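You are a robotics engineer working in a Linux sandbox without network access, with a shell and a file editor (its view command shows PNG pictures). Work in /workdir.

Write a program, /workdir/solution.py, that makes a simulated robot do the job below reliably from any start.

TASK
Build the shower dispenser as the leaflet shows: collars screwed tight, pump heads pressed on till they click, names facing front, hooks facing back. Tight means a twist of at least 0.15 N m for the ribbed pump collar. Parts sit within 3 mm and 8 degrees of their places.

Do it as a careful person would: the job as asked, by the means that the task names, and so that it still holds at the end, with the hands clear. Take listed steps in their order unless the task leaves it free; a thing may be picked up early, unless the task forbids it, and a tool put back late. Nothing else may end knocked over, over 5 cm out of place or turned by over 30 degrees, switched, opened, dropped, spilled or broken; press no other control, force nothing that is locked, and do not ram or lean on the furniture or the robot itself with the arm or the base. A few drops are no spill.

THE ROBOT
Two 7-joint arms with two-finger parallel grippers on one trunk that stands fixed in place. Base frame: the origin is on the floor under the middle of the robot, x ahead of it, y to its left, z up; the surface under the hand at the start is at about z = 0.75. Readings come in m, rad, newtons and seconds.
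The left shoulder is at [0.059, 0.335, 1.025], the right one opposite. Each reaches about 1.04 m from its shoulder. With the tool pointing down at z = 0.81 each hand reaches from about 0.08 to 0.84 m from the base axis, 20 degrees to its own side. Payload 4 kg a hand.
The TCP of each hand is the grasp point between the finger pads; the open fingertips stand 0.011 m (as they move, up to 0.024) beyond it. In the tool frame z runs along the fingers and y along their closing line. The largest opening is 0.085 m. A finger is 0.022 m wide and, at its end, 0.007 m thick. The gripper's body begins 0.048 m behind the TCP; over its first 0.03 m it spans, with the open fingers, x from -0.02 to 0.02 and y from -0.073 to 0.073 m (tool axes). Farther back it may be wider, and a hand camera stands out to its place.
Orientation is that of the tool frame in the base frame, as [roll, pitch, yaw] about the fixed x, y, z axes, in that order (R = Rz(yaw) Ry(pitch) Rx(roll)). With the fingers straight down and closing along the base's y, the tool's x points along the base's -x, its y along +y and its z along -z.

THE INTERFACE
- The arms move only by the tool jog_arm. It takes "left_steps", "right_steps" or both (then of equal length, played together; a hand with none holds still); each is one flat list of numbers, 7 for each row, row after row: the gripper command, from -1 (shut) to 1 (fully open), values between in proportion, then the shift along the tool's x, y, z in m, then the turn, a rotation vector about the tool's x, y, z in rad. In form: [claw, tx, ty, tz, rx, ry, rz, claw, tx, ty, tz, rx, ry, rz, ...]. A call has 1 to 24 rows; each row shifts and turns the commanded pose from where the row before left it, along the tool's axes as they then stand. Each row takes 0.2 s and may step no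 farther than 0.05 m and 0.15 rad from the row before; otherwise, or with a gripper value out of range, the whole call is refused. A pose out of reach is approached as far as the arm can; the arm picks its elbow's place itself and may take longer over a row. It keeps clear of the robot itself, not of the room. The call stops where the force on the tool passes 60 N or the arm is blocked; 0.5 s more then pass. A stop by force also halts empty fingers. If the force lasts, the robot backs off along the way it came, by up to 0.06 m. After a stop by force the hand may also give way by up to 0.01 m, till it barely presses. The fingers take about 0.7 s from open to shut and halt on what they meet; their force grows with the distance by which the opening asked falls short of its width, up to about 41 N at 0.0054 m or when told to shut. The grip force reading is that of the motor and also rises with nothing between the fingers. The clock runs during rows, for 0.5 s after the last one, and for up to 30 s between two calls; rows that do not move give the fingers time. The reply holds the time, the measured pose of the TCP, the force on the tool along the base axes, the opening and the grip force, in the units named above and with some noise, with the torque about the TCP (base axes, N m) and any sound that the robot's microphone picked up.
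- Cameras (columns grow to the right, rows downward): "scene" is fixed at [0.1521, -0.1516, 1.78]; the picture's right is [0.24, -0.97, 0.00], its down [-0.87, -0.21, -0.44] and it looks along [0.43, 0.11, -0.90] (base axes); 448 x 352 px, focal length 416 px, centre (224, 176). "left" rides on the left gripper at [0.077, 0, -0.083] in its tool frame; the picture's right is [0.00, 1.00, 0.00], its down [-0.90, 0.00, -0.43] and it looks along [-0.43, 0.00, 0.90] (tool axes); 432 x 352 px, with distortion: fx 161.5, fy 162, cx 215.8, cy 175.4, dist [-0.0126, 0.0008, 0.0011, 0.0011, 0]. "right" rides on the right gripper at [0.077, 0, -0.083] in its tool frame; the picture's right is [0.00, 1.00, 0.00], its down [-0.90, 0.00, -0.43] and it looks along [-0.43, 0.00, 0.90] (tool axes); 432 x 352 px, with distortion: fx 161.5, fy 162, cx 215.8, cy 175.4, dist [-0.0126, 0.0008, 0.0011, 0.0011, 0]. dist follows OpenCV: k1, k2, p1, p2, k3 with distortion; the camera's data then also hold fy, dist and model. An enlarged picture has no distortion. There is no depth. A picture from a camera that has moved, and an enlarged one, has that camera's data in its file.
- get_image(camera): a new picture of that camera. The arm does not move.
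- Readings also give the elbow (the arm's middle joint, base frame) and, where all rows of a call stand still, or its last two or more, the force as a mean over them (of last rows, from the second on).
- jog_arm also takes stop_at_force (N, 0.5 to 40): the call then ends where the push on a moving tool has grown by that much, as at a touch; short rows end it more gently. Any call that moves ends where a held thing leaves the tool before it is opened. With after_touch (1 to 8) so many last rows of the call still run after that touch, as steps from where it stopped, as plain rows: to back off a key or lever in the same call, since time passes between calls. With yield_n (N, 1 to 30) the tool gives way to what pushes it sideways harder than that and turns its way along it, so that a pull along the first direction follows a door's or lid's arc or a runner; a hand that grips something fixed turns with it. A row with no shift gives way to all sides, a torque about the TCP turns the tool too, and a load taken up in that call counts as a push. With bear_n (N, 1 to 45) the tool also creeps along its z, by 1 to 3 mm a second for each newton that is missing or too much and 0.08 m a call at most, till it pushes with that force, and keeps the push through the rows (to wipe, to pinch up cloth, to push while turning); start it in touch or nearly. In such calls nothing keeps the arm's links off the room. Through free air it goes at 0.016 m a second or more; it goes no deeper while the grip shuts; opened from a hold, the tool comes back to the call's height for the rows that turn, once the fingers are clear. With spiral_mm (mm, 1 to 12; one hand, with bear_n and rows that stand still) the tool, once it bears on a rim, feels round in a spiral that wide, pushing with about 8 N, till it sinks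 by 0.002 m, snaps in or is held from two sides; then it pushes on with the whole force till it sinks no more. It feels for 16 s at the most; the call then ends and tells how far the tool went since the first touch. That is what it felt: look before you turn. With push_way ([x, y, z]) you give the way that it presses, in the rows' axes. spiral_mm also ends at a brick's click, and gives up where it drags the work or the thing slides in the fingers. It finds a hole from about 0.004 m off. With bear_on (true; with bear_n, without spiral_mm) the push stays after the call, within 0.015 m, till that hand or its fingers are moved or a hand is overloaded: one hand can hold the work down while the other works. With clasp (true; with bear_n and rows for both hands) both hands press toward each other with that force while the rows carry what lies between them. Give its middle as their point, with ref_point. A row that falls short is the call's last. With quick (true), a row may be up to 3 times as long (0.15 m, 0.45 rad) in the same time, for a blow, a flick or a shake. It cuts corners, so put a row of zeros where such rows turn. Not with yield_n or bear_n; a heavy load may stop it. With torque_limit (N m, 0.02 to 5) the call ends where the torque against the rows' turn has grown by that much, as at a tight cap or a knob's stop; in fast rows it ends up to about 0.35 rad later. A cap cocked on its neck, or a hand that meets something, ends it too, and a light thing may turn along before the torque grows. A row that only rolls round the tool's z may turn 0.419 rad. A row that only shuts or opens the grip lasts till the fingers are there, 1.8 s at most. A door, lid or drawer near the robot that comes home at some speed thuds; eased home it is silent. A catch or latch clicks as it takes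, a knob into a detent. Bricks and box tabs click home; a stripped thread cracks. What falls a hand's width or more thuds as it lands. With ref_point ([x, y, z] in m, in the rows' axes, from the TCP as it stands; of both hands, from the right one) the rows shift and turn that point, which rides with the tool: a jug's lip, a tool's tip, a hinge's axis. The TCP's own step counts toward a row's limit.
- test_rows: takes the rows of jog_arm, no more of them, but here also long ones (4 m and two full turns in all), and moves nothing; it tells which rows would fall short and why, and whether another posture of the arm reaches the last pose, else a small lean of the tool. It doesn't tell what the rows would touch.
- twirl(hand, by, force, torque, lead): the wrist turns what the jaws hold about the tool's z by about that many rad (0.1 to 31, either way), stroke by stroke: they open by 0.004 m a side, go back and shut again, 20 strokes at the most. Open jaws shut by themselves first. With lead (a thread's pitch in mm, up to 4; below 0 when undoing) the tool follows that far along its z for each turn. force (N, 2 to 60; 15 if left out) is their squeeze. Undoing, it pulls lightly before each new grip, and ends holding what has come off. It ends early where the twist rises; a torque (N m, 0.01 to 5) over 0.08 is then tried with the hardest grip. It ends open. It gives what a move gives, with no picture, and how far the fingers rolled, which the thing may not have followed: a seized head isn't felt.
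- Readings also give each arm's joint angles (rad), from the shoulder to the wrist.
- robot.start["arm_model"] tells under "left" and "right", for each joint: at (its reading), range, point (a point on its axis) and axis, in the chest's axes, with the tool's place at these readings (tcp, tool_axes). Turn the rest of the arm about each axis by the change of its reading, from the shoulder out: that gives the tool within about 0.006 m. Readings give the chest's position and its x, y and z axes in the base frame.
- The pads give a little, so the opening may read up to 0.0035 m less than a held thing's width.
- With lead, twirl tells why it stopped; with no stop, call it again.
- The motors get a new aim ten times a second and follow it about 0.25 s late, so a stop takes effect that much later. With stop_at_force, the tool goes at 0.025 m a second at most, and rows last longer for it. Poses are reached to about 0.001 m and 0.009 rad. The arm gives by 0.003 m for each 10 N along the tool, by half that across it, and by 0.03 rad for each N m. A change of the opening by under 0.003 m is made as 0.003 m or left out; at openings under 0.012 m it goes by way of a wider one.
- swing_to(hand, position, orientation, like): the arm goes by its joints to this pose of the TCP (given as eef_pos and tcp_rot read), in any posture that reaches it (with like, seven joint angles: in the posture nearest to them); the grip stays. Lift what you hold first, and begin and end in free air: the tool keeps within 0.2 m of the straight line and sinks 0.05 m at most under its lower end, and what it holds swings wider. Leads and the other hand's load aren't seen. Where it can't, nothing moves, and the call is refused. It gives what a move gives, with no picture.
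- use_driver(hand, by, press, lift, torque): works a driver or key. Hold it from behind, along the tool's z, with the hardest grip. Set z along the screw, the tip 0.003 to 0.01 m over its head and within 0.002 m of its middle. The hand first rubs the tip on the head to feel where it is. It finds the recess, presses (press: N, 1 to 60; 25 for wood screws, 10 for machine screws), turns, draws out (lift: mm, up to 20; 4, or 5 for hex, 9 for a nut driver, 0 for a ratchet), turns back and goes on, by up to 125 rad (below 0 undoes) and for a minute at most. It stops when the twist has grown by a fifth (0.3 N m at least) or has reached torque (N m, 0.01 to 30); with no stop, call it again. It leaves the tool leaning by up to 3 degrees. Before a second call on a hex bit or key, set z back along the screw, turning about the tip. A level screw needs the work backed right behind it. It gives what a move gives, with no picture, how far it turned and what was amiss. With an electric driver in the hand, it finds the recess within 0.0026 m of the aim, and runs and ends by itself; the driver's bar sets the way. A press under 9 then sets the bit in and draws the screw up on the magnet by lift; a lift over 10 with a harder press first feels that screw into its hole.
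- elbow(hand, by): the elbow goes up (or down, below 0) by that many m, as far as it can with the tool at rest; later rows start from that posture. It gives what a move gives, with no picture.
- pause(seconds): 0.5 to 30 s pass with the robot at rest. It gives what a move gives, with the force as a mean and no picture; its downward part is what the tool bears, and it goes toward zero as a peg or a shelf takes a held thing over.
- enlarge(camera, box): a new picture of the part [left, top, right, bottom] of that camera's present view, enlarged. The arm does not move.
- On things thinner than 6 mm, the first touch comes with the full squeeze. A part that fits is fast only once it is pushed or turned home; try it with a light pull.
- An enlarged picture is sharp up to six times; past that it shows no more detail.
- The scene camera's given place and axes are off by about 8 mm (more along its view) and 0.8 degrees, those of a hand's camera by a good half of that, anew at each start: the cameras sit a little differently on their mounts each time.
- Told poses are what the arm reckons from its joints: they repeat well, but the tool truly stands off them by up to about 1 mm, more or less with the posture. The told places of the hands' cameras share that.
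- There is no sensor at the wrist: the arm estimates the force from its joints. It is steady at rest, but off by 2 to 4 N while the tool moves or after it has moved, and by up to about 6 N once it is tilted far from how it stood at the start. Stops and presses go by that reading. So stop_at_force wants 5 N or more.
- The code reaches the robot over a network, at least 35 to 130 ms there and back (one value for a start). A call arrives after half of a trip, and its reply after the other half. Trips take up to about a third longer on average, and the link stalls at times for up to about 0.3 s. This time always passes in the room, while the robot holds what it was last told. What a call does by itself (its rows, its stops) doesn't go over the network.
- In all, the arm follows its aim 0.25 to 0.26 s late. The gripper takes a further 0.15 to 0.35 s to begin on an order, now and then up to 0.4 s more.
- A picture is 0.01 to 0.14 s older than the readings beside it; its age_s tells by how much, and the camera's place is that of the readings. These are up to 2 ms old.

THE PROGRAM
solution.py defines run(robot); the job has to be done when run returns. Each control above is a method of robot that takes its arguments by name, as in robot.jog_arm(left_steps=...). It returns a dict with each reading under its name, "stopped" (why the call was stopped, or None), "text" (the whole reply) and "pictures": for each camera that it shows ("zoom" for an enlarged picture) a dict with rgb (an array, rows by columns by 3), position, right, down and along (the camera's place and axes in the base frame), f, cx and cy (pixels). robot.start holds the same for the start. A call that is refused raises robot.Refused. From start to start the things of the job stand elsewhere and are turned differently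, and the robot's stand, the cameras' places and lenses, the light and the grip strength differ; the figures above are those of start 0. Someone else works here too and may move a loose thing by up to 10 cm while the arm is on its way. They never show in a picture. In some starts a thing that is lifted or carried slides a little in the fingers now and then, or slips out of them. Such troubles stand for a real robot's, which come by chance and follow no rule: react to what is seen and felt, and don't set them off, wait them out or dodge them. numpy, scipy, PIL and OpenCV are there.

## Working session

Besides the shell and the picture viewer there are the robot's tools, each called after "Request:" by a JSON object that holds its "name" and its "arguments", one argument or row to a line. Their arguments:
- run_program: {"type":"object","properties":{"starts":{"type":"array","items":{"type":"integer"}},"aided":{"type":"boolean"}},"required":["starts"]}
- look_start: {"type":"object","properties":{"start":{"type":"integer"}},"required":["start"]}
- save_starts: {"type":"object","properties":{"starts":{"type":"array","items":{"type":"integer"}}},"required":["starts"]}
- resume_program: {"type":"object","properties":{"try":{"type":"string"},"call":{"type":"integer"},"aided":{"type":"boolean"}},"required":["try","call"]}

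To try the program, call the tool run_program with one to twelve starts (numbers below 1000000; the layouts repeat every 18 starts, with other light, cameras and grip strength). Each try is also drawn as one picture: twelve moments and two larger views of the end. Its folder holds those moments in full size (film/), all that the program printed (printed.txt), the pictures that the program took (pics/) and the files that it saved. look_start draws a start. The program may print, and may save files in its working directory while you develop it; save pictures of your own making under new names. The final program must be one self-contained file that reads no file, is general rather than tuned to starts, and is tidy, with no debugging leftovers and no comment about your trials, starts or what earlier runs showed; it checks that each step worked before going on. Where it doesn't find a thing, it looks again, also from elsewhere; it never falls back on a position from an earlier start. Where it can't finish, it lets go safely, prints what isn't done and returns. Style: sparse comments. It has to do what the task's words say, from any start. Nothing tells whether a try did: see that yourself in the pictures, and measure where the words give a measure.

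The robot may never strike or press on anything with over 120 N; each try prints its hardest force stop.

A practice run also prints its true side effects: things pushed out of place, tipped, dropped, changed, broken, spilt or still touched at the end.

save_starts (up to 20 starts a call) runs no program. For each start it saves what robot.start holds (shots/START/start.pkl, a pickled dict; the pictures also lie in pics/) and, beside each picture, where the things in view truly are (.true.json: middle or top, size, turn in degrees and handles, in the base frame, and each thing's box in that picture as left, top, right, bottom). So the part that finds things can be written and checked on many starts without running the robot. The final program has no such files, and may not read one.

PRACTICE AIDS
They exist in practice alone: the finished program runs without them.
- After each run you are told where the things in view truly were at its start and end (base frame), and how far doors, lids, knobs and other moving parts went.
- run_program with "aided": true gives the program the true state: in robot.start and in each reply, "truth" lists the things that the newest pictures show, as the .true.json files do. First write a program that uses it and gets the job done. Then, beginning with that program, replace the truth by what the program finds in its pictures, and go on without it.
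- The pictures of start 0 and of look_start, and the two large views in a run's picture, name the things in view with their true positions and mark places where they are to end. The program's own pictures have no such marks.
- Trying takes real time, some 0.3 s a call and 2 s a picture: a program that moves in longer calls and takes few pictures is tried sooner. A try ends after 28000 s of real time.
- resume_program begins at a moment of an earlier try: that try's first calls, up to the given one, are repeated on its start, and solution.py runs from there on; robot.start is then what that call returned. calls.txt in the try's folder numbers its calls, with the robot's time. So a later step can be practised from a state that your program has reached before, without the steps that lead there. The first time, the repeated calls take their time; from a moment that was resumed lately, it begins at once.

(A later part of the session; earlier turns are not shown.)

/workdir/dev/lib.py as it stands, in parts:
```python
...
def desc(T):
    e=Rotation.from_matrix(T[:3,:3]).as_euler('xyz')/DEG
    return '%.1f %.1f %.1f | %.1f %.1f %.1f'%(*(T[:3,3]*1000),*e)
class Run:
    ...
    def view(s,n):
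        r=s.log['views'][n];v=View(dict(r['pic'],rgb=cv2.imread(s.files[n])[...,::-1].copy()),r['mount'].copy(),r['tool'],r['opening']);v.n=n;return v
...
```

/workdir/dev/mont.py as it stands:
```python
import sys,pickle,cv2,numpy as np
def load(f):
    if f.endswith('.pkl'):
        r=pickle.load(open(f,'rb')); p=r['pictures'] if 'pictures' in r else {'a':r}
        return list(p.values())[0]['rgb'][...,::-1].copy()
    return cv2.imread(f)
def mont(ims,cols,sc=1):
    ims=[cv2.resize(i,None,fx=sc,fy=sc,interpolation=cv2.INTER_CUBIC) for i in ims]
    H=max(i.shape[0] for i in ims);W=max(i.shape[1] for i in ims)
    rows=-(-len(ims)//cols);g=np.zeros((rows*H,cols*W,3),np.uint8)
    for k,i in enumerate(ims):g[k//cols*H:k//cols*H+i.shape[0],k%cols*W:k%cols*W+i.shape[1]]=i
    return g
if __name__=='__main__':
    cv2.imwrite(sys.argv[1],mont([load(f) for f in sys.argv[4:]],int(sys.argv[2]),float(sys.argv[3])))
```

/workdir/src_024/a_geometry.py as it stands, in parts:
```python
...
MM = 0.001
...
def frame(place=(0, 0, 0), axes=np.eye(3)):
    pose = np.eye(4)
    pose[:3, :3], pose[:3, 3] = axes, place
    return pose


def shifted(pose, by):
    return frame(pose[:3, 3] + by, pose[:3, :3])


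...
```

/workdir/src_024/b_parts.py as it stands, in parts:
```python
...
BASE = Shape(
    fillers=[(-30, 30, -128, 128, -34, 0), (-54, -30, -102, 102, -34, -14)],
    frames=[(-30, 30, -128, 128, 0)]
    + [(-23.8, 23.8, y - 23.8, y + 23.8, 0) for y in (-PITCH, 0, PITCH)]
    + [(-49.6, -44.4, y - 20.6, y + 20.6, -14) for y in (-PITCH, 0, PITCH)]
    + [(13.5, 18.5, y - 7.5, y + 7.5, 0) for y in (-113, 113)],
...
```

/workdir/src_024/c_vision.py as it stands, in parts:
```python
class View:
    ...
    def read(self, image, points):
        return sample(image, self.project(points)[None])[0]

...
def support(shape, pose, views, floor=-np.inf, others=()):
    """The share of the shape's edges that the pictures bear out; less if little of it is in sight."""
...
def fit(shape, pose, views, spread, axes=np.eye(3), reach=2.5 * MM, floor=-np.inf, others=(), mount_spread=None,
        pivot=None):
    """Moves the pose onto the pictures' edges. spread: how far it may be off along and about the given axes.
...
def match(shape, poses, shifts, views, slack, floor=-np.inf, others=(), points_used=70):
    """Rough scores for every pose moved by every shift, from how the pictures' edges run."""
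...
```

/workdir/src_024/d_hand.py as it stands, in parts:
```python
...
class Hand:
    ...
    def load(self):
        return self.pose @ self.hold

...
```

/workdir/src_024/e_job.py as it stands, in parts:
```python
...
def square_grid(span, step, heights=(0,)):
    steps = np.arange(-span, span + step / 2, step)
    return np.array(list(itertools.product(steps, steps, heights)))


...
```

Request:
{"name": "run_program", "arguments": {
  "starts": [127,128,130,131,132,133,135,136,137,139,140,142]
}}

```text
start 127: the program ran to its end; ended at 1080 s after 567 calls; force stops 0; side effects: none; picture: runs/024_start127/film.png
truly, at the start (base frame, m): orange dispenser bottle middle [0.689, 0.394, 0.803], turned 2.0 degrees; neck seal middle [0.535, 0.315, 0.775], turned -90.0 degrees; dispenser pump middle [0.44, -0.215, 0.814], turned -90.0 degrees; orange name plate middle [0.455, 0.155, 0.78], turned -90.0 degrees; green dispenser bottle middle [0.65, 0.155, 0.803], turned -90.0 degrees; neck seal middle [0.535, 0.235, 0.775], turned -90.0 degrees; dispenser pump middle [0.44, -0.295, 0.814], turned -90.0 degrees; green name plate middle [0.455, 0.315, 0.78], turned -90.0 degrees; blue dispenser bottle middle [0.623, 0.291, 0.803], turned -166.0 degrees; neck seal middle [0.535, 0.155, 0.775], turned -90.0 degrees; dispenser pump middle [0.44, -0.375, 0.814], turned -90.0 degrees; blue name plate middle [0.455, 0.235, 0.78], turned -90.0 degrees; hanging hook middle [0.679, -0.255, 0.814], turned -90.0 degrees; hanging hook middle [0.679, -0.335, 0.814], turned -90.0 degrees; ribbed pump collar middle [0.59, -0.215, 0.769], turned -90.0 degrees; pump head middle [0.507, -0.215, 0.77], turned -90.0 degrees
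truly, at the end (base frame, m): orange dispenser bottle middle [0.543, 0.044, 0.811], turned 0.0 degrees; neck seal middle [0.543, 0.044, 0.852], turned -100.0 degrees; orange name plate middle [0.497, 0.044, 0.784], turned -90.0 degrees; green dispenser bottle middle [0.543, -0.024, 0.811], turned -91.0 degrees; neck seal middle [0.543, -0.025, 0.852], turned -93.0 degrees; dispenser pump middle [0.544, -0.024, 0.837], turned -93.0 degrees; green name plate middle [0.497, -0.023, 0.784], turned -90.0 degrees; blue dispenser bottle middle [0.543, -0.092, 0.811], turned 180.0 degrees; neck seal middle [0.543, -0.093, 0.852], turned -91.0 degrees; dispenser pump middle [0.542, -0.092, 0.837], turned -91.0 degrees; blue name plate middle [0.496, -0.092, 0.784], turned -90.0 degrees; hanging hook middle [0.574, 0.09, 0.821], turned -90.0 degrees; hanging hook middle [0.573, -0.136, 0.822], turned -90.0 degrees; ribbed pump collar middle [0.543, 0.044, 0.853], turned 76.0 degrees; pump head middle [0.531, 0.044, 0.891], turned -91.0 degrees; ribbed pump collar middle [0.543, -0.024, 0.853], turned 78.0 degrees
real 2155 cpu 101

start 128: the program ran to its end; ended at 1118 s after 601 calls; force stops 0; side effects: none; picture: runs/024_start128/film.png
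truly, at the start (base frame, m): orange dispenser bottle middle [0.405, 0.117, 0.803], turned -133.0 degrees; neck seal middle [0.535, 0.265, 0.775], turned -90.0 degrees; dispenser pump middle [0.44, -0.265, 0.814], turned -90.0 degrees; orange name plate middle [0.455, 0.105, 0.78], turned -90.0 degrees; green dispenser bottle middle [0.65, 0.105, 0.803], turned -90.0 degrees; neck seal middle [0.535, 0.185, 0.775], turned -90.0 degrees; dispenser pump middle [0.44, -0.345, 0.814], turned -90.0 degrees; green name plate middle [0.455, 0.265, 0.78], turned -90.0 degrees; blue dispenser bottle middle [0.429, 0.364, 0.799], turned 139.0 degrees; neck seal middle [0.535, 0.105, 0.775], turned -90.0 degrees; dispenser pump middle [0.44, -0.425, 0.814], turned -90.0 degrees; blue name plate middle [0.455, 0.185, 0.78], turned -90.0 degrees; hanging hook middle [0.679, -0.305, 0.814], turned -90.0 degrees; hanging hook middle [0.679, -0.385, 0.814], turned -90.0 degrees; ribbed pump collar middle [0.59, -0.265, 0.769], turned -90.0 degrees; pump head middle [0.507, -0.265, 0.77], turned -90.0 degrees
truly, at the end (base frame, m): orange dispenser bottle middle [0.544, -0.006, 0.811], turned -90.0 degrees; neck seal middle [0.544, -0.006, 0.852], turned -101.0 degrees; dispenser pump middle [0.544, -0.005, 0.837], turned -92.0 degrees; orange name plate middle [0.497, -0.005, 0.784], turned -89.0 degrees; green dispenser bottle middle [0.544, -0.073, 0.811], turned -90.0 degrees; neck seal middle [0.544, -0.073, 0.852], turned -92.0 degrees; dispenser pump middle [0.545, -0.073, 0.837], turned -93.0 degrees; green name plate middle [0.498, -0.074, 0.784], turned -89.0 degrees; blue dispenser bottle middle [0.545, -0.142, 0.811], turned -180.0 degrees; neck seal middle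 [0.545, -0.141, 0.852], turned -83.0 degrees; dispenser pump middle [0.545, -0.141, 0.837], turned -70.0 degrees; blue name plate middle [0.498, -0.142, 0.784], turned -90.0 degrees; hanging hook middle [0.574, 0.041, 0.821], turned -90.0 degrees; hanging hook middle [0.575, -0.185, 0.821], turned -90.0 degrees; ribbed pump collar middle [0.544, -0.006, 0.853], turned 80.0 degrees; pump head middle [0.531, -0.005, 0.891], turned -90.0 degrees
real 2214 cpu 103

start 130: the program ran to its end; ended at 28 s after 16 calls; force stops 0; side effects: none; picture: runs/024_start130/film.png
truly, at the start (base frame, m): orange dispenser bottle middle [0.702, 0.295, 0.803], turned -86.0 degrees; neck seal middle [0.535, 0.365, 0.775], turned -90.0 degrees; dispenser pump middle [0.44, -0.165, 0.814], turned -90.0 degrees; orange name plate middle [0.455, 0.205, 0.78], turned -90.0 degrees; green dispenser bottle middle [0.65, 0.205, 0.803], turned -90.0 degrees; neck seal middle [0.535, 0.285, 0.775], turned -90.0 degrees; dispenser pump middle [0.44, -0.245, 0.814], turned -90.0 degrees; green name plate middle [0.455, 0.365, 0.78], turned -90.0 degrees; blue dispenser bottle middle [0.585, 0.23, 0.803], turned 180.0 degrees; neck seal middle [0.535, 0.205, 0.775], turned -90.0 degrees; dispenser pump middle [0.44, -0.325, 0.814], turned -90.0 degrees; blue name plate middle [0.455, 0.285, 0.78], turned -90.0 degrees; hanging hook middle [0.679, -0.205, 0.814], turned -90.0 degrees; hanging hook middle [0.679, -0.285, 0.814], turned -90.0 degrees; ribbed pump collar middle [0.59, -0.165, 0.769], turned -90.0 degrees; pump head middle [0.507, -0.165, 0.77], turned -90.0 degrees
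truly, at the end (base frame, m): orange dispenser bottle middle [0.702, 0.295, 0.803], turned -86.0 degrees; neck seal middle [0.535, 0.365, 0.775], turned -90.0 degrees; dispenser pump middle [0.44, -0.165, 0.814], turned -90.0 degrees; orange name plate middle [0.455, 0.205, 0.78], turned -90.0 degrees; green dispenser bottle middle [0.65, 0.205, 0.803], turned -90.0 degrees; neck seal middle [0.535, 0.285, 0.775], turned -90.0 degrees; dispenser pump middle [0.44, -0.245, 0.814], turned -90.0 degrees; green name plate middle [0.455, 0.365, 0.78], turned -90.0 degrees; blue dispenser bottle middle [0.585, 0.23, 0.803], turned 180.0 degrees; neck seal middle [0.535, 0.205, 0.775], turned -90.0 degrees; dispenser pump middle [0.44, -0.325, 0.814], turned -90.0 degrees; blue name plate middle [0.455, 0.285, 0.78], turned -90.0 degrees; hanging hook middle [0.679, -0.205, 0.814], turned -90.0 degrees; hanging hook middle [0.679, -0.285, 0.814], turned -90.0 degrees; ribbed pump collar middle [0.59, -0.165, 0.769], turned -90.0 degrees; pump head middle [0.507, -0.165, 0.77], turned -90.0 degrees
Stopped, as the base isn't seen well enough. Not done: the right name plate, the middle name plate, the left name plate, the right bottle, the middle bottle, the left bottle, the right neck seal, the middle neck seal, the left neck seal, the left pump, the middle pump, the right pump, the left collar, the middle collar, the right collar, the left pump head, the middle pump head, the right pump head, the left hook, the right hook
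real 27 cpu 2

start 131: the program ran to its end; ended at 1188 s after 621 calls; force stops 0; side effects: none; picture: runs/024_start131/film.png
truly, at the start (base frame, m): orange dispenser bottle middle [0.696, 0.302, 0.803], turned 30.0 degrees; neck seal middle [0.535, 0.365, 0.775], turned -90.0 degrees; dispenser pump middle [0.44, -0.165, 0.814], turned -90.0 degrees; orange name plate middle [0.455, 0.205, 0.78], turned -90.0 degrees; green dispenser bottle middle [0.629, 0.209, 0.803], turned 165.0 degrees; neck seal middle [0.535, 0.285, 0.775], turned -90.0 degrees; dispenser pump middle [0.44, -0.245, 0.814], turned -90.0 degrees; green name plate middle [0.455, 0.365, 0.78], turned -90.0 degrees; blue dispenser bottle middle [0.65, 0.419, 0.803], turned -111.0 degrees; neck seal middle [0.535, 0.205, 0.775], turned -90.0 degrees; dispenser pump middle [0.44, -0.325, 0.814], turned -90.0 degrees; blue name plate middle [0.455, 0.285, 0.78], turned -90.0 degrees; hanging hook middle [0.679, -0.205, 0.814], turned -90.0 degrees; hanging hook middle [0.679, -0.285, 0.814], turned -90.0 degrees; ribbed pump collar middle [0.59, -0.165, 0.769], turned -90.0 degrees; pump head middle [0.507, -0.165, 0.77], turned -90.0 degrees
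truly, at the end (base frame, m): orange dispenser bottle middle [0.544, 0.096, 0.811], turned 2.0 degrees; neck seal middle [0.543, 0.096, 0.852], turned -94.0 degrees; dispenser pump middle [0.544, 0.097, 0.837], turned -93.0 degrees; orange name plate middle [0.497, 0.094, 0.784], turned -87.0 degrees; green dispenser bottle middle [0.547, 0.027, 0.811], turned -177.0 degrees; neck seal middle [0.546, 0.027, 0.852], turned -88.0 degrees; dispenser pump middle [0.547, 0.028, 0.837], turned -88.0 degrees; green name plate middle [0.5, 0.026, 0.784], turned -87.0 degrees; blue dispenser bottle middle [0.55, -0.04, 0.811], turned -88.0 degrees; neck seal middle [0.55, -0.04, 0.852], turned -83.0 degrees; dispenser pump middle [0.551, -0.04, 0.837], turned -84.0 degrees; blue name plate middle [0.504, -0.042, 0.784], turned -87.0 degrees; hanging hook middle [0.571, 0.143, 0.821], turned -87.0 degrees; hanging hook middle [0.582, -0.083, 0.822], turned -87.0 degrees; ribbed pump collar middle [0.544, 0.096, 0.853], turned 72.0 degrees; pump head middle [0.531, 0.096, 0.891], turned -88.0 degrees
real 2468 cpu 102

start 132: the program ran to its end; ended at 1144 s after 619 calls; force stops 0; side effects: none; picture: runs/024_start132/film.png
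truly, at the start (base frame, m): orange dispenser bottle middle [0.656, 0.353, 0.773], turned 118.0 degrees; neck seal middle [0.535, 0.215, 0.775], turned -90.0 degrees; dispenser pump middle [0.44, -0.315, 0.814], turned -90.0 degrees; orange name plate middle [0.455, 0.055, 0.78], turned -90.0 degrees; green dispenser bottle middle [0.602, 0.057, 0.803], turned 130.0 degrees; neck seal middle [0.535, 0.135, 0.775], turned -90.0 degrees; dispenser pump middle [0.44, -0.395, 0.814], turned -90.0 degrees; green name plate middle [0.455, 0.215, 0.78], turned -90.0 degrees; blue dispenser bottle middle [0.534, 0.271, 0.803], turned 81.0 degrees; neck seal middle [0.535, 0.055, 0.775], turned -90.0 degrees; dispenser pump middle [0.44, -0.475, 0.814], turned -90.0 degrees; blue name plate middle [0.455, 0.135, 0.78], turned -90.0 degrees; hanging hook middle [0.679, -0.355, 0.814], turned -90.0 degrees; hanging hook middle [0.679, -0.435, 0.814], turned -90.0 degrees; ribbed pump collar middle [0.59, -0.315, 0.769], turned -90.0 degrees; pump head middle [0.507, -0.315, 0.77], turned -90.0 degrees
truly, at the end (base frame, m): orange dispenser bottle middle [0.546, -0.057, 0.811], turned 180.0 degrees; neck seal middle [0.546, -0.058, 0.852], turned -59.0 degrees; dispenser pump middle [0.546, -0.057, 0.837], turned -80.0 degrees; orange name plate middle [0.5, -0.056, 0.784], turned -91.0 degrees; green dispenser bottle middle [0.546, -0.125, 0.811], turned 88.0 degrees; neck seal middle [0.545, -0.125, 0.852], turned -85.0 degrees; dispenser pump middle [0.546, -0.125, 0.837], turned -87.0 degrees; green name plate middle [0.499, -0.124, 0.784], turned -91.0 degrees; blue dispenser bottle middle [0.545, -0.193, 0.811], turned 89.0 degrees; neck seal middle [0.545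, -0.193, 0.852], turned -65.0 degrees; dispenser pump middle [0.545, -0.193, 0.837], turned -69.0 degrees; blue name plate middle [0.498, -0.193, 0.784], turned -91.0 degrees; hanging hook middle [0.577, -0.011, 0.821], turned -91.0 degrees; hanging hook middle [0.574, -0.237, 0.822], turned -91.0 degrees; ribbed pump collar middle [0.546, -0.057, 0.853], turned 66.0 degrees; pump head middle [0.534, -0.057, 0.891], turned -90.0 degrees
solution.py:1659: UserWarning: Gimbal lock detected. Setting third angle to zero since it is not possible to uniquely determine all angles.
  if isinstance(x, (list, tuple)): return '(' + ' '.join(_f(v) for v in x[:5]) + ')'
real 2309 cpu 105

start 133: the program ran to its end; ended at 1178 s after 643 calls; force stops 0; side effects: none; picture: runs/024_start133/film.png
truly, at the start (base frame, m): orange dispenser bottle middle [0.65, 0.235, 0.803], turned -90.0 degrees; neck seal middle [0.535, 0.315, 0.775], turned -90.0 degrees; dispenser pump middle [0.44, -0.215, 0.814], turned -90.0 degrees; orange name plate middle [0.455, 0.155, 0.78], turned -90.0 degrees; green dispenser bottle middle [0.65, 0.155, 0.803], turned -90.0 degrees; neck seal middle [0.535, 0.235, 0.775], turned -90.0 degrees; dispenser pump middle [0.44, -0.295, 0.814], turned -90.0 degrees; green name plate middle [0.455, 0.315, 0.78], turned -90.0 degrees; blue dispenser bottle middle [0.65, 0.391, 0.803], turned -76.0 degrees; neck seal middle [0.535, 0.155, 0.775], turned -90.0 degrees; dispenser pump middle [0.44, -0.375, 0.814], turned -90.0 degrees; blue name plate middle [0.455, 0.235, 0.78], turned -90.0 degrees; hanging hook middle [0.679, -0.255, 0.814], turned -90.0 degrees; hanging hook middle [0.679, -0.335, 0.814], turned -90.0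 degrees; ribbed pump collar middle [0.59, -0.215, 0.769], turned -90.0 degrees; pump head middle [0.507, -0.215, 0.77], turned -90.0 degrees
truly, at the end (base frame, m): orange dispenser bottle middle [0.546, 0.045, 0.811], turned -89.0 degrees; neck seal middle [0.546, 0.044, 0.852], turned -76.0 degrees; orange name plate middle [0.499, 0.044, 0.784], turned -89.0 degrees; green dispenser bottle middle [0.546, -0.023, 0.811], turned -89.0 degrees; neck seal middle [0.546, -0.022, 0.852], turned -89.0 degrees; dispenser pump middle [0.546, -0.023, 0.837], turned -91.0 degrees; green name plate middle [0.5, -0.023, 0.784], turned -89.0 degrees; blue dispenser bottle middle [0.547, -0.091, 0.811], turned -90.0 degrees; neck seal middle [0.548, -0.091, 0.852], turned -112.0 degrees; dispenser pump middle [0.548, -0.091, 0.837], turned -93.0 degrees; blue name plate middle [0.501, -0.091, 0.784], turned -89.0 degrees; hanging hook middle [0.575, 0.091, 0.821], turned -89.0 degrees; hanging hook middle [0.578, -0.136, 0.821], turned -89.0 degrees; ribbed pump collar middle [0.546, 0.045, 0.853], turned 73.0 degrees; pump head middle [0.533, 0.045, 0.89], turned -89.0 degrees; ribbed pump collar middle [0.546, -0.023, 0.853], turned 74.0 degrees
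Looking again, as the blue bottle isn't where it was.
real 2436 cpu 106

start 135: the program ran to its end; ended at 1130 s after 609 calls; force stops 0; side effects: none; picture: runs/024_start135/film.png
truly, at the start (base frame, m): orange dispenser bottle middle [0.587, 0.391, 0.803], turned -109.0 degrees; neck seal middle [0.535, 0.315, 0.775], turned -90.0 degrees; dispenser pump middle [0.44, -0.215, 0.814], turned -90.0 degrees; orange name plate middle [0.455, 0.155, 0.78], turned -90.0 degrees; green dispenser bottle middle [0.669, 0.158, 0.803], turned -96.0 degrees; neck seal middle [0.535, 0.235, 0.775], turned -90.0 degrees; dispenser pump middle [0.44, -0.295, 0.814], turned -90.0 degrees; green name plate middle [0.455, 0.315, 0.78], turned -90.0 degrees; blue dispenser bottle middle [0.698, 0.26, 0.803], turned 36.0 degrees; neck seal middle [0.535, 0.155, 0.775], turned -90.0 degrees; dispenser pump middle [0.44, -0.375, 0.814], turned -90.0 degrees; blue name plate middle [0.455, 0.235, 0.78], turned -90.0 degrees; hanging hook middle [0.679, -0.255, 0.814], turned -90.0 degrees; hanging hook middle [0.679, -0.335, 0.814], turned -90.0 degrees; ribbed pump collar middle [0.59, -0.215, 0.769], turned -90.0 degrees; pump head middle [0.507, -0.215, 0.77], turned -90.0 degrees
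truly, at the end (base frame, m): orange dispenser bottle middle [0.539, 0.046, 0.811], turned -88.0 degrees; neck seal middle [0.539, 0.046, 0.852], turned -87.0 degrees; dispenser pump middle [0.539, 0.046, 0.837], turned -88.0 degrees; orange name plate middle [0.493, 0.044, 0.784], turned -88.0 degrees; green dispenser bottle middle [0.542, -0.022, 0.811], turned -88.0 degrees; neck seal middle [0.542, -0.022, 0.852], turned -66.0 degrees; dispenser pump middle [0.543, -0.022, 0.837], turned -87.0 degrees; green name plate middle [0.495, -0.025, 0.784], turned -88.0 degrees; blue dispenser bottle middle [0.545, -0.091, 0.811], turned 2.0 degrees; neck seal middle [0.544, -0.091, 0.852], turned -98.0 degrees; dispenser pump middle [0.545, -0.091, 0.837], turned -98.0 degrees; blue name plate middle [0.498, -0.093, 0.784], turned -88.0 degrees; hanging hook middle [0.566, 0.092, 0.822], turned -88.0 degrees; hanging hook middle [0.576, -0.134, 0.822], turned -88.0 degrees; ribbed pump collar middle [0.539, 0.046, 0.853], turned 76.0 degrees; pump head middle [0.527, 0.046, 0.891], turned -88.0 degrees
real 2372 cpu 101

start 136: the program ran to its end; ended at 1181 s after 655 calls; force stops 0; side effects: none; picture: runs/024_start136/film.png
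truly, at the start (base frame, m): orange dispenser bottle middle [0.625, 0.391, 0.803], turned -110.0 degrees; neck seal middle [0.535, 0.315, 0.775], turned -90.0 degrees; dispenser pump middle [0.44, -0.215, 0.814], turned -90.0 degrees; orange name plate middle [0.455, 0.155, 0.78], turned -90.0 degrees; green dispenser bottle middle [0.595, 0.161, 0.803], turned 25.0 degrees; neck seal middle [0.535, 0.235, 0.775], turned -90.0 degrees; dispenser pump middle [0.44, -0.295, 0.814], turned -90.0 degrees; green name plate middle [0.455, 0.315, 0.78], turned -90.0 degrees; blue dispenser bottle middle [0.467, 0.387, 0.803], turned 105.0 degrees; neck seal middle [0.535, 0.155, 0.775], turned -90.0 degrees; dispenser pump middle [0.44, -0.375, 0.814], turned -90.0 degrees; blue name plate middle [0.455, 0.235, 0.78], turned -90.0 degrees; hanging hook middle [0.679, -0.255, 0.814], turned -90.0 degrees; hanging hook middle [0.679, -0.335, 0.814], turned -90.0 degrees; ribbed pump collar middle [0.59, -0.215, 0.769], turned -90.0 degrees; pump head middle [0.507, -0.215, 0.77], turned -90.0 degrees
truly, at the end (base frame, m): orange dispenser bottle middle [0.542, 0.045, 0.811], turned -88.0 degrees; neck seal middle [0.542, 0.045, 0.852], turned -94.0 degrees; dispenser pump middle [0.542, 0.045, 0.837], turned -96.0 degrees; orange name plate middle [0.496, 0.044, 0.784], turned -88.0 degrees; green dispenser bottle middle [0.545, -0.023, 0.811], turned 2.0 degrees; neck seal middle [0.545, -0.023, 0.852], turned -87.0 degrees; dispenser pump middle [0.545, -0.022, 0.837], turned -61.0 degrees; green name plate middle [0.498, -0.024, 0.784], turned -88.0 degrees; blue dispenser bottle middle [0.548, -0.091, 0.811], turned 92.0 degrees; neck seal middle [0.548,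 -0.091, 0.852], turned -77.0 degrees; dispenser pump middle [0.548, -0.09, 0.837], turned -58.0 degrees; blue name plate middle [0.501, -0.092, 0.784], turned -88.0 degrees; hanging hook middle [0.57, 0.092, 0.821], turned -88.0 degrees; hanging hook middle [0.58, -0.134, 0.821], turned -88.0 degrees; ribbed pump collar middle [0.542, 0.045, 0.853], turned 75.0 degrees; pump head middle [0.529, 0.045, 0.891], turned -89.0 degrees
real 2325 cpu 104

start 137: the program ran to its end; ended at 1212 s after 669 calls; force stops 0; side effects: none; picture: runs/024_start137/film.png
truly, at the start (base frame, m): orange dispenser bottle middle [0.657, 0.26, 0.803], turned -150.0 degrees; neck seal middle [0.535, 0.265, 0.775], turned -90.0 degrees; dispenser pump middle [0.44, -0.265, 0.814], turned -90.0 degrees; orange name plate middle [0.455, 0.105, 0.78], turned -90.0 degrees; green dispenser bottle middle [0.756, 0.176, 0.793], turned 97.0 degrees; neck seal middle [0.535, 0.185, 0.775], turned -90.0 degrees; dispenser pump middle [0.44, -0.345, 0.814], turned -90.0 degrees; green name plate middle [0.455, 0.265, 0.78], turned -90.0 degrees; blue dispenser bottle middle [0.402, 0.235, 0.803], turned 21.0 degrees; neck seal middle [0.535, 0.105, 0.775], turned -90.0 degrees; dispenser pump middle [0.44, -0.425, 0.814], turned -90.0 degrees; blue name plate middle [0.455, 0.185, 0.78], turned -90.0 degrees; hanging hook middle [0.679, -0.305, 0.814], turned -90.0 degrees; hanging hook middle [0.679, -0.385, 0.814], turned -90.0 degrees; ribbed pump collar middle [0.59, -0.265, 0.769], turned -90.0 degrees; pump head middle [0.507, -0.265, 0.77], turned -90.0 degrees
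truly, at the end (base frame, m): orange dispenser bottle middle [0.545, -0.006, 0.811], turned 179.0 degrees; neck seal middle [0.545, -0.006, 0.852], turned -92.0 degrees; dispenser pump middle [0.545, -0.006, 0.837], turned -93.0 degrees; orange name plate middle [0.498, -0.006, 0.784], turned -90.0 degrees; green dispenser bottle middle [0.545, -0.074, 0.811], turned 179.0 degrees; neck seal middle [0.545, -0.074, 0.852], turned -97.0 degrees; dispenser pump middle [0.545, -0.074, 0.837], turned -98.0 degrees; green name plate middle [0.498, -0.074, 0.784], turned -89.0 degrees; blue dispenser bottle middle [0.545, -0.142, 0.811], turned 0.0 degrees; neck seal middle [0.545, -0.142, 0.852], turned -73.0 degrees; dispenser pump middle [0.545, -0.142, 0.837], turned -74.0 degrees; blue name plate middle [0.499, -0.142, 0.784], turned -90.0 degrees; hanging hook middle [0.575, 0.04, 0.821], turned -90.0 degrees; hanging hook middle [0.576, -0.186, 0.821], turned -90.0 degrees; ribbed pump collar middle [0.545, -0.006, 0.853], turned 79.0 degrees; pump head middle [0.532, -0.006, 0.891], turned -91.0 degrees
real 2478 cpu 102

start 139: the program ran to its end; ended at 1328 s after 701 calls; force stops 0; side effects: none; picture: runs/024_start139/film.png
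truly, at the start (base frame, m): orange dispenser bottle middle [0.409, 0.355, 0.803], turned 168.0 degrees; neck seal middle [0.535, 0.365, 0.775], turned -90.0 degrees; dispenser pump middle [0.44, -0.165, 0.814], turned -90.0 degrees; orange name plate middle [0.455, 0.205, 0.78], turned -90.0 degrees; green dispenser bottle middle [0.65, 0.205, 0.803], turned -90.0 degrees; neck seal middle [0.535, 0.285, 0.775], turned -90.0 degrees; dispenser pump middle [0.44, -0.245, 0.814], turned -90.0 degrees; green name plate middle [0.455, 0.365, 0.78], turned -90.0 degrees; blue dispenser bottle middle [0.634, 0.425, 0.803], turned 88.0 degrees; neck seal middle [0.535, 0.205, 0.775], turned -90.0 degrees; dispenser pump middle [0.44, -0.325, 0.814], turned -90.0 degrees; blue name plate middle [0.455, 0.285, 0.78], turned -90.0 degrees; hanging hook middle [0.679, -0.205, 0.814], turned -90.0 degrees; hanging hook middle [0.679, -0.285, 0.814], turned -90.0 degrees; ribbed pump collar middle [0.59, -0.165, 0.769], turned -90.0 degrees; pump head middle [0.507, -0.165, 0.77], turned -90.0 degrees
truly, at the end (base frame, m): orange dispenser bottle middle [0.544, 0.094, 0.811], turned 180.0 degrees; neck seal middle [0.544, 0.094, 0.852], turned -115.0 degrees; dispenser pump middle [0.544, 0.094, 0.837], turned -100.0 degrees; orange name plate middle [0.498, 0.095, 0.784], turned -90.0 degrees; green dispenser bottle middle [0.545, 0.026, 0.811], turned -91.0 degrees; neck seal middle [0.544, 0.026, 0.852], turned -88.0 degrees; dispenser pump middle [0.545, 0.026, 0.837], turned -88.0 degrees; green name plate middle [0.497, 0.027, 0.784], turned -90.0 degrees; blue dispenser bottle middle [0.544, -0.042, 0.811], turned 89.0 degrees; neck seal middle [0.544, -0.042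, 0.852], turned -98.0 degrees; dispenser pump middle [0.544, -0.041, 0.837], turned -121.0 degrees; blue name plate middle [0.498, -0.042, 0.784], turned -90.0 degrees; hanging hook middle [0.574, 0.14, 0.821], turned -90.0 degrees; hanging hook middle [0.574, -0.086, 0.821], turned -90.0 degrees; ribbed pump collar middle [0.544, 0.094, 0.853], turned 73.0 degrees; pump head middle [0.531, 0.095, 0.89], turned -91.0 degrees
Looking again, as the green name plate isn't where it was.
Looking again, as the collar has slipped out.
Looking again, as the hook isn't in its seat.
real 2638 cpu 198

start 140: the program ran to its end; ended at 1105 s after 595 calls; force stops 0; side effects: none; picture: runs/024_start140/film.png
truly, at the start (base frame, m): orange dispenser bottle middle [0.608, 0.417, 0.803], turned 114.0 degrees; neck seal middle [0.535, 0.365, 0.775], turned -90.0 degrees; dispenser pump middle [0.44, -0.165, 0.814], turned -90.0 degrees; orange name plate middle [0.455, 0.205, 0.78], turned -90.0 degrees; green dispenser bottle middle [0.65, 0.205, 0.803], turned -90.0 degrees; neck seal middle [0.535, 0.285, 0.775], turned -90.0 degrees; dispenser pump middle [0.44, -0.245, 0.814], turned -90.0 degrees; green name plate middle [0.455, 0.365, 0.78], turned -90.0 degrees; blue dispenser bottle middle [0.412, 0.395, 0.803], turned 93.0 degrees; neck seal middle [0.535, 0.205, 0.775], turned -90.0 degrees; dispenser pump middle [0.44, -0.325, 0.814], turned -90.0 degrees; blue name plate middle [0.455, 0.285, 0.78], turned -90.0 degrees; hanging hook middle [0.679, -0.205, 0.814], turned -90.0 degrees; hanging hook middle [0.679, -0.285, 0.814], turned -90.0 degrees; ribbed pump collar middle [0.59, -0.165, 0.769], turned -90.0 degrees; pump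 head middle [0.507, -0.165, 0.77], turned -90.0 degrees
truly, at the end (base frame, m): orange dispenser bottle middle [0.545, 0.094, 0.811], turned 90.0 degrees; neck seal middle [0.544, 0.094, 0.852], turned -100.0 degrees; dispenser pump middle [0.545, 0.094, 0.837], turned -83.0 degrees; orange name plate middle [0.499, 0.095, 0.784], turned -90.0 degrees; green dispenser bottle middle [0.545, 0.027, 0.811], turned -91.0 degrees; neck seal middle [0.545, 0.027, 0.852], turned -97.0 degrees; dispenser pump middle [0.545, 0.027, 0.837], turned -98.0 degrees; green name plate middle [0.497, 0.026, 0.784], turned -90.0 degrees; blue dispenser bottle middle [0.544, -0.042, 0.811], turned 89.0 degrees; neck seal middle [0.545, -0.042, 0.852], turned -80.0 degrees; dispenser pump middle [0.545, -0.041, 0.837], turned -85.0 degrees; blue name plate middle [0.497, -0.042, 0.784], turned -90.0 degrees; hanging hook middle [0.575, 0.14, 0.822], turned -90.0 degrees; hanging hook middle [0.574, -0.086, 0.821], turned -90.0 degrees; ribbed pump collar middle [0.545, 0.094, 0.853], turned 74.0 degrees; pump head middle [0.532, 0.094, 0.891], turned -90.0 degrees
real 2284 cpu 101

start 142: the program ran to its end; ended at 1191 s after 649 calls; force stops 0; side effects: none; picture: runs/024_start142/film.png
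truly, at the start (base frame, m): orange dispenser bottle middle [0.598, 0.286, 0.803], turned -33.0 degrees; neck seal middle [0.535, 0.265, 0.775], turned -90.0 degrees; dispenser pump middle [0.44, -0.265, 0.814], turned -90.0 degrees; orange name plate middle [0.455, 0.105, 0.78], turned -90.0 degrees; green dispenser bottle middle [0.605, 0.115, 0.803], turned 66.0 degrees; neck seal middle [0.535, 0.185, 0.775], turned -90.0 degrees; dispenser pump middle [0.44, -0.345, 0.814], turned -90.0 degrees; green name plate middle [0.455, 0.265, 0.78], turned -90.0 degrees; blue dispenser bottle middle [0.51, 0.332, 0.803], turned -7.0 degrees; neck seal middle [0.535, 0.105, 0.775], turned -90.0 degrees; dispenser pump middle [0.44, -0.425, 0.814], turned -90.0 degrees; blue name plate middle [0.455, 0.185, 0.78], turned -90.0 degrees; hanging hook middle [0.679, -0.305, 0.814], turned -90.0 degrees; hanging hook middle [0.679, -0.385, 0.814], turned -90.0 degrees; ribbed pump collar middle [0.59, -0.265, 0.769], turned -90.0 degrees; pump head middle [0.507, -0.265, 0.77], turned -90.0 degrees
truly, at the end (base frame, m): orange dispenser bottle middle [0.546, -0.005, 0.811], turned -1.0 degrees; neck seal middle [0.546, -0.005, 0.852], turned -93.0 degrees; orange name plate middle [0.501, -0.005, 0.784], turned -91.0 degrees; green dispenser bottle middle [0.545, -0.072, 0.811], turned 89.0 degrees; neck seal middle [0.545, -0.072, 0.852], turned -89.0 degrees; dispenser pump middle [0.546, -0.072, 0.837], turned -90.0 degrees; green name plate middle [0.5, -0.072, 0.784], turned -91.0 degrees; blue dispenser bottle middle [0.545, -0.141, 0.811], turned -1.0 degrees; neck seal middle [0.545, -0.141, 0.852], turned -84.0 degrees; dispenser pump middle [0.546, -0.141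, 0.837], turned -83.0 degrees; blue name plate middle [0.498, -0.14, 0.784], turned -91.0 degrees; hanging hook middle [0.576, 0.041, 0.822], turned -91.0 degrees; hanging hook middle [0.574, -0.185, 0.822], turned -91.0 degrees; ribbed pump collar middle [0.546, -0.005, 0.853], turned 74.0 degrees; pump head middle [0.534, -0.004, 0.891], turned -91.0 degrees; ribbed pump collar middle [0.545, -0.072, 0.853], turned 72.0 degrees
Looking again, as the orange name plate isn't where it was.
real 2325 cpu 129
```

```bash
cd /workdir; cat runs/024_start130/log.txt | cut -c1-250; cat runs/024_start130/calls.txt | cut -c1-160; ls runs/024_start130/pics; cat dev/show.py; python3 - <<'E'
import pickle,numpy as np
np.set_printoptions(precision=4,suppress=True)
L=pickle.load(open('runs/024_start130/log.pkl','rb'))
for f in L['fits']: print(f['shape'],f['views'],round(f['q'],2),f['pose'][:3,3],np.degrees(np.arctan2(f['pose'][1,0],f['pose'][0,0])).round(1))
E
```

```text
14/7  !! calibrate the base isn't seen well enough w85.3 [603.5 76.6 864.9|180.0 0.0 179.4]
1 0.0 s enlarge
2 0.1 s enlarge
3 3.5 s jog_arm
4 8.9 s jog_arm
5 11.2 s jog_arm
6 11.3 s enlarge
7 14.7 s jog_arm
8 14.8 s enlarge
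9 18.2 s jog_arm
10 18.3 s enlarge
11 19.9 s jog_arm
12 20.0 s enlarge
13 21.6 s jog_arm
14 21.7 s enlarge
15 23.8 s jog_arm
16 28.0 s jog_arm
000_left.json
000_left.png
000_right.json
000_right.png
000_scene.json
000_scene.png
001_zoom.json
001_zoom.png
002_zoom.json
002_zoom.png
007_zoom.json
007_zoom.png
010_zoom.json
010_zoom.png
012_zoom.json
012_zoom.png
015_zoom.json
015_zoom.png
017_zoom.json
017_zoom.png
# show.py RUN cols scale views... (ranges a-b allowed) -> tmp/a.png
exec(open('/workdir/dev/lib.py').read())
r=Run(sys.argv[1]);ns=[]
for a in sys.argv[4:]:
    p=list(map(int,a.split('-')));ns+=range(p[0],p[-1]+1)
cv2.imwrite('/workdir/tmp/a.png',mont([r.show(n,float(sys.argv[3])) for n in ns],int(sys.argv[2])))
BASE [0] 0.93 [0.5351 0.0295 0.7997] -0.2
BASE [1] 0.44 [0.5325 0.0176 0.8047] -0.4
BASE [2] 0.43 [0.5514 0.022  0.8052] 0.0
BASE [3] 0.5 [0.5428 0.0293 0.7948] -0.7
BASE [4] 0.48 [0.5447 0.0275 0.7951] 0.1
BASE [5] 0.37 [0.5478 0.0317 0.7967] 0.3
BASE [6] 0.39 [0.5481 0.0159 0.7992] 0.4
```

```bash
cd /workdir && grep -n -E "!!|\*search|\*survey|spot|\*mount_part|press" runs/024_start139/log.txt | cut -c1-260
```

```text
5:21/9 *survey r [ 350.9 -544.8] [810.9 -84.8] t=33
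6:40/18  spot 5.1s (pump[438.6 -244.8 762.4|0.0 0.2 0.0]q0.67 pump[438.4 -324.3 762.4|0.3 0.3 0.0]q0.66 pump[438.6 -164.8 762.3|0.1 0.3 0.0]q0.64 pump[576.0 -165.1 762.4|0.1 0.1 0.0]q0.35 pump[700.7 -140.1 762.0|0.1 0.1 0.0]q0.25)
7:40/18  spot 11.4s (hook[663.5 -284.5 761.4|0.4 3.1 1.6]q0.62 hook[663.3 -204.3 761.2|0.2 3.1 -0.6]q0.59 hook[738.2 -161.0 760.5|0.6 4.1 178.8]q0.51 hook[371.5 -253.2 762.6|-2.4 3.8 -89.6]q0.48 hook[372.5 -538.1 761.2|3.0 3.2 89.6]q0.45)
8:40/18  spot 4.8s (collar[588.8 -244.7 759.9|0.0 -0.0 -0.0]q0.63 collar[588.6 -164.5 759.7|0.0 0.0 0.0]q0.56 collar[588.9 -324.7 760.0|-0.0 -0.1 0.0]q0.55 collar[515.9 -167.0 760.2|0.0 0.0 0.0]q0.25 collar[515.2 -244.6 760.2|-0.0 0.0 -0.0]q0.25)
9:40/18  spot 17.0s (pump head[518.7 -164.9 760.8|-0.0 0.1 -0.5]q0.63 pump head[518.8 -324.7 761.3|0.0 0.2 -0.2]q0.57 pump head[518.9 -244.8 760.6|0.1 0.0 0.2]q0.57 pump head[667.3 -210.3 760.1|0.0 -0.0 -106.4]q0.20 pump head[585.6 -161.0 760.0|0.0 0.0 -134.9]
13:59/24 *survey l [351.3 134.9] [811.3 594.9] t=123
14:78/33  spot 8.3s (orange bottle[408.3 355.3 761.3|-0.0 -0.2 78.9]q0.66 orange bottle[747.0 197.9 784.1|-130.6 87.6 140.3]q0.04)
15:78/33  spot 8.9s (green bottle[649.3 204.5 761.6|-0.5 -0.1 -0.2]q0.66 green bottle[693.5 233.4 786.3|-131.6 87.1 143.2]q0.06 green bottle[736.3 137.5 759.7|0.5 -2.3 1.0]q0.04 green bottle[450.0 303.5 782.7|157.2 87.4 -119.0]q0.03)
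16:78/33  spot 10.4s (blue bottle[633.7 425.3 760.9|0.0 -0.3 -2.2]q0.69 blue bottle[437.8 258.6 782.6|63.6 88.9 140.0]q0.02)
17:78/33  spot 3.4s (orange name plate[454.2 204.9 762.0|-0.3 0.3 0.1]q0.56 orange name plate[738.5 159.3 762.0|-0.3 0.1 -0.3]q0.06 orange name plate[451.7 347.3 762.2|-0.3 -0.5 13.5]q0.06 orange name plate[759.8 139.5 762.1|-0.1 -0.0 96.2]q0.05 orange name pl
18:78/33  spot 2.6s (green name plate[454.6 365.4 762.5|0.2 -0.4 0.2]q0.61 green name plate[733.6 139.2 762.1|0.1 -0.1 171.5]q0.03 green name plate[690.0 192.1 762.5|0.0 0.4 11.8]q0.01 green name plate[646.6 180.5 762.1|-0.1 -0.1 89.6]q0.00 green name plate[66
19:78/33  spot 2.9s (blue name plate[454.5 285.5 762.1|0.4 -0.1 -0.2]q0.60 blue name plate[639.3 392.6 761.9|0.3 0.2 84.0]q0.00 blue name plate[641.6 458.9 762.5|0.4 0.5 82.2]q0.00 blue name plate[610.0 429.7 762.0|-0.5 0.3 -0.5]q0.00 blue name plate[608.2 402
20:78/33  spot 4.0s (neck seal[534.4 365.1 769.8|0.0 0.0 0.0]q0.77 neck seal[534.3 285.0 770.0|0.0 0.0 0.0]q0.75 neck seal[534.2 205.1 770.3|0.0 0.0 0.0]q0.73 neck seal[451.0 191.0 769.7|0.0 0.0 0.0]q0.28 neck seal[451.0 219.7 769.8|-0.0 0.0 -0.0]q0.24)
21:78/33 *mount_part l name plate -1 t=149
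32:96/38 *mount_part l name plate 0 t=205
34:99/39    !! look_closely the green name plate isn't where it was w51.6 [453.3 365.2 838.6|179.7 0.2 -179.7]
35:99/39   !! pick the green name plate isn't where it was w51.6 [453.3 365.2 838.6|179.7 0.2 -179.7]
36:100/39  *search l name plate green [453.3 365.2 838.6] 0.2050 t=213
37:100/39   *survey l [313.3 225.2] [593.3 505.2] 0.2050 name plate t=213
38:109/43    spot 4.7s (green name plate[454.2 365.1 762.1|-0.1 0.7 -0.3]q0.60 green name plate[433.3 374.3 751.8|-108.7 -90.0 -81.4]q0.03)
49:125/48 *mount_part l name plate 1 t=253
60:142/53 *mount_part l bottle -1 t=276
71:161/58 *mount_part l bottle 0 t=309
82:178/63 *mount_part l bottle 1 t=336
93:198/68 *mount_part l neck seal -1 t=369
106:223/72   press neck seal[542.5 -43.3 847.1|0.0 0.0 -0.1]q0.85 -> -0.0003
108:224/73 *mount_part l neck seal 0 t=407
121:249/77   press neck seal[542.6 25.2 847.1|0.0 0.0 -0.1]q0.83 -> -0.0003
123:250/78 *mount_part l neck seal 1 t=444
136:279/82   press neck seal[542.2 93.4 847.1|0.0 0.0 -0.1]q0.84 -> -0.0003
138:281/83 *mount_part r pump 1 t=491
150:301/88 *mount_part r pump 0 t=527
162:325/93 *mount_part r pump -1 t=570
174:347/98 *mount_part r collar 1 t=609
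180:357/100    !! aim_at the collar has slipped out w0.0 [620.8 -35.2 861.6|-179.8 -0.6 -179.7]
181:357/100   !! put the collar has slipped out w0.0 [620.8 -35.2 861.6|-179.8 -0.6 -179.7]
182:358/100  *search r collar None [620.8 -35.2 861.6] 0.2050 t=624
183:358/100   *survey r [ 480.8 -175.2] [760.8 104.8] 0.2050 collar t=624
184:367/104    spot 10.7s (collar[617.8 -77.6 760.7|-0.0 -0.1 0.0]q0.71 collar[518.7 -164.8 777.6|180.0 -0.0 0.0]q0.30 collar[755.8 -77.7 760.1|0.0 0.0 0.0]q0.00 collar[755.8 -132.7 760.1|0.0 0.0 0.0]q0.00 collar[751.8 -17.3 760.1|0.0 -0.0 -0.0]q0.00)
204:415/108 *mount_part r collar 0 t=759
224:467/112 *mount_part r collar -1 t=880
251:528/116 *mount_part r pump head 1 t=1014
265:553/120   press pump head[543.7 94.7 880.1|0.0 0.0 -0.7]q0.68 -> 0.0013
267:554/121 *mount_part r pump head 0 t=1057
281:578/125   press pump head[543.6 26.4 880.1|0.0 0.0 -0.9]q0.66 -> 0.0013
283:579/126 *mount_part r pump head -1 t=1097
295:599/131 *mount_part r hook 1 t=1127
305:618/136 *mount_part r hook -1 t=1158
311:630/138    !! aim_at the hook has slipped out w0.0 [573.8 -88.4 1020.9|-179.8 -9.5 89.3]
312:636/138   press hook[559.6 -86.3 768.1|0.0 0.0 -0.0]q0.74 -> -0.0055
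313:636/138   !! put the hook isn't in its seat w0.0 [559.2 -86.3 920.1|179.9 -0.1 89.4]
314:637/138  *search r hook None [559.2 -86.3 920.1] 0.2050 t=1189
315:637/138   *survey r [ 419.2 -226.3] [699.2  53.7] 0.2050 hook t=1189
316:646/142    spot 74.6s (hook[587.3 -97.8 766.8|90.0 -0.0 20.1]q0.58 hook[522.1 -12.9 761.3|1.0 3.1 177.5]q0.25 hook[727.3 -178.1 766.9|-90.0 -0.0 100.2]q0.24 hook[562.0 -23.3 762.0|-1.4 4.4 -97.0]q0.00 hook[487.8 89.9 767.1|90.0 0.0 2.5]q0.00)
```

```bash
cd /workdir && python3 dev/show.py 024_start130 3 1 0-6
```

```text
(no output)
```

View /workdir/tmp/a.png

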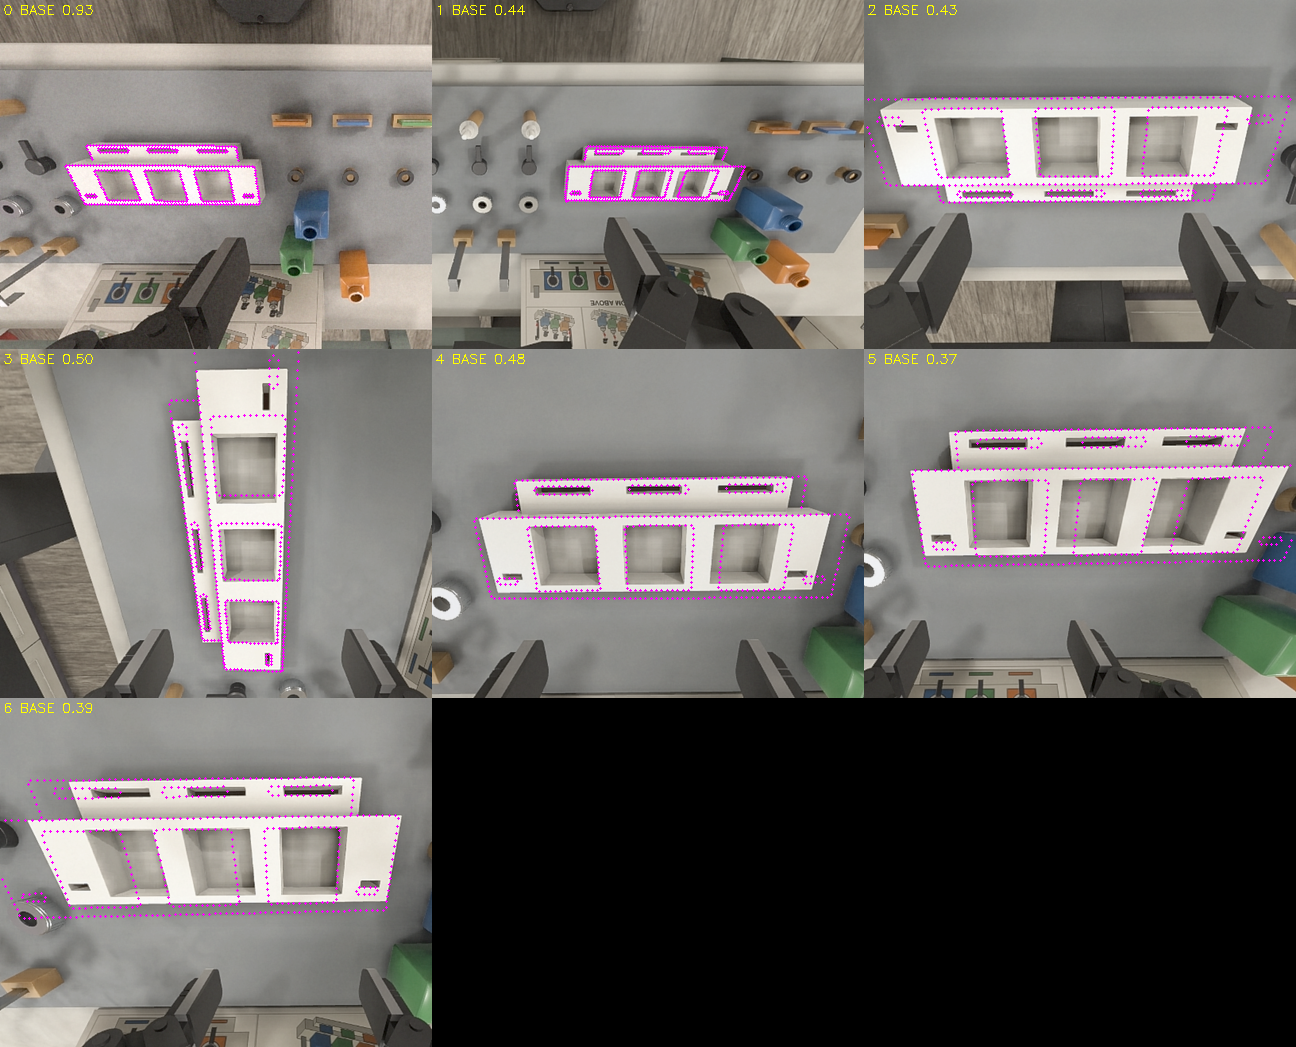

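```bash
cd /workdir && cat > tmp/c130.py <<'E'
exec(open('/workdir/dev/lib.py').read())
np.set_printoptions(precision=1,suppress=True)
r=Run('024_start130')
for n in range(7):
    v=r.view(n);b=frame([.541,.025,.794]);sh=square_grid(20*MM,2*MM,np.arange(-32,33,4)*MM)
    s=match(BASE,[b],sh,[v],1.5*MM,points_used=300)
    p=fit(BASE,shifted(b,sh[s.argmax()]),[v],[5*MM]*3+[.02]*3,reach=4*MM)
    print(n,desc(p),round(support(BASE,p,[v]),2))
E
OMP_NUM_THREADS=1 python3 tmp/c130.py; grep -h " mount \[" runs/02[024]*/log.txt runs/019*/log.txt | cut -d' ' -f2- | sed 's/base.*//' | python3 -c "
import sys,numpy as np
A=np.array([np.array(l.split('[')[1].split(']')[0].split(),float) for l in sys.stdin]);np.set_printoptions(precision=1,suppress=True)
print(len(A),A.mean(0),A.std(0),abs(A).max(0))"
```

```text
0 535.1 29.5 799.7 | -0.0 0.3 -0.2 0.93
1 546.7 25.2 778.8 | 0.3 -0.0 0.2 0.91
2 537.3 29.0 778.9 | 0.0 -0.3 0.2 0.95
3 539.9 21.6 778.7 | 0.3 0.1 0.1 0.93
4 547.3 24.6 779.4 | 0.1 0.5 0.1 0.93
5 547.1 24.2 779.1 | 0.1 0.2 0.1 0.96
6 547.0 24.1 778.5 | 0.0 0.3 0.1 0.94
58 [ 0.4 -0.3  0.2 -1.4  0.2 -0.4] [3.2 2.8 4.7 5.3 5.  5.7] [ 8.3  7.9 10.4 13.9 13.1 13.4]
```

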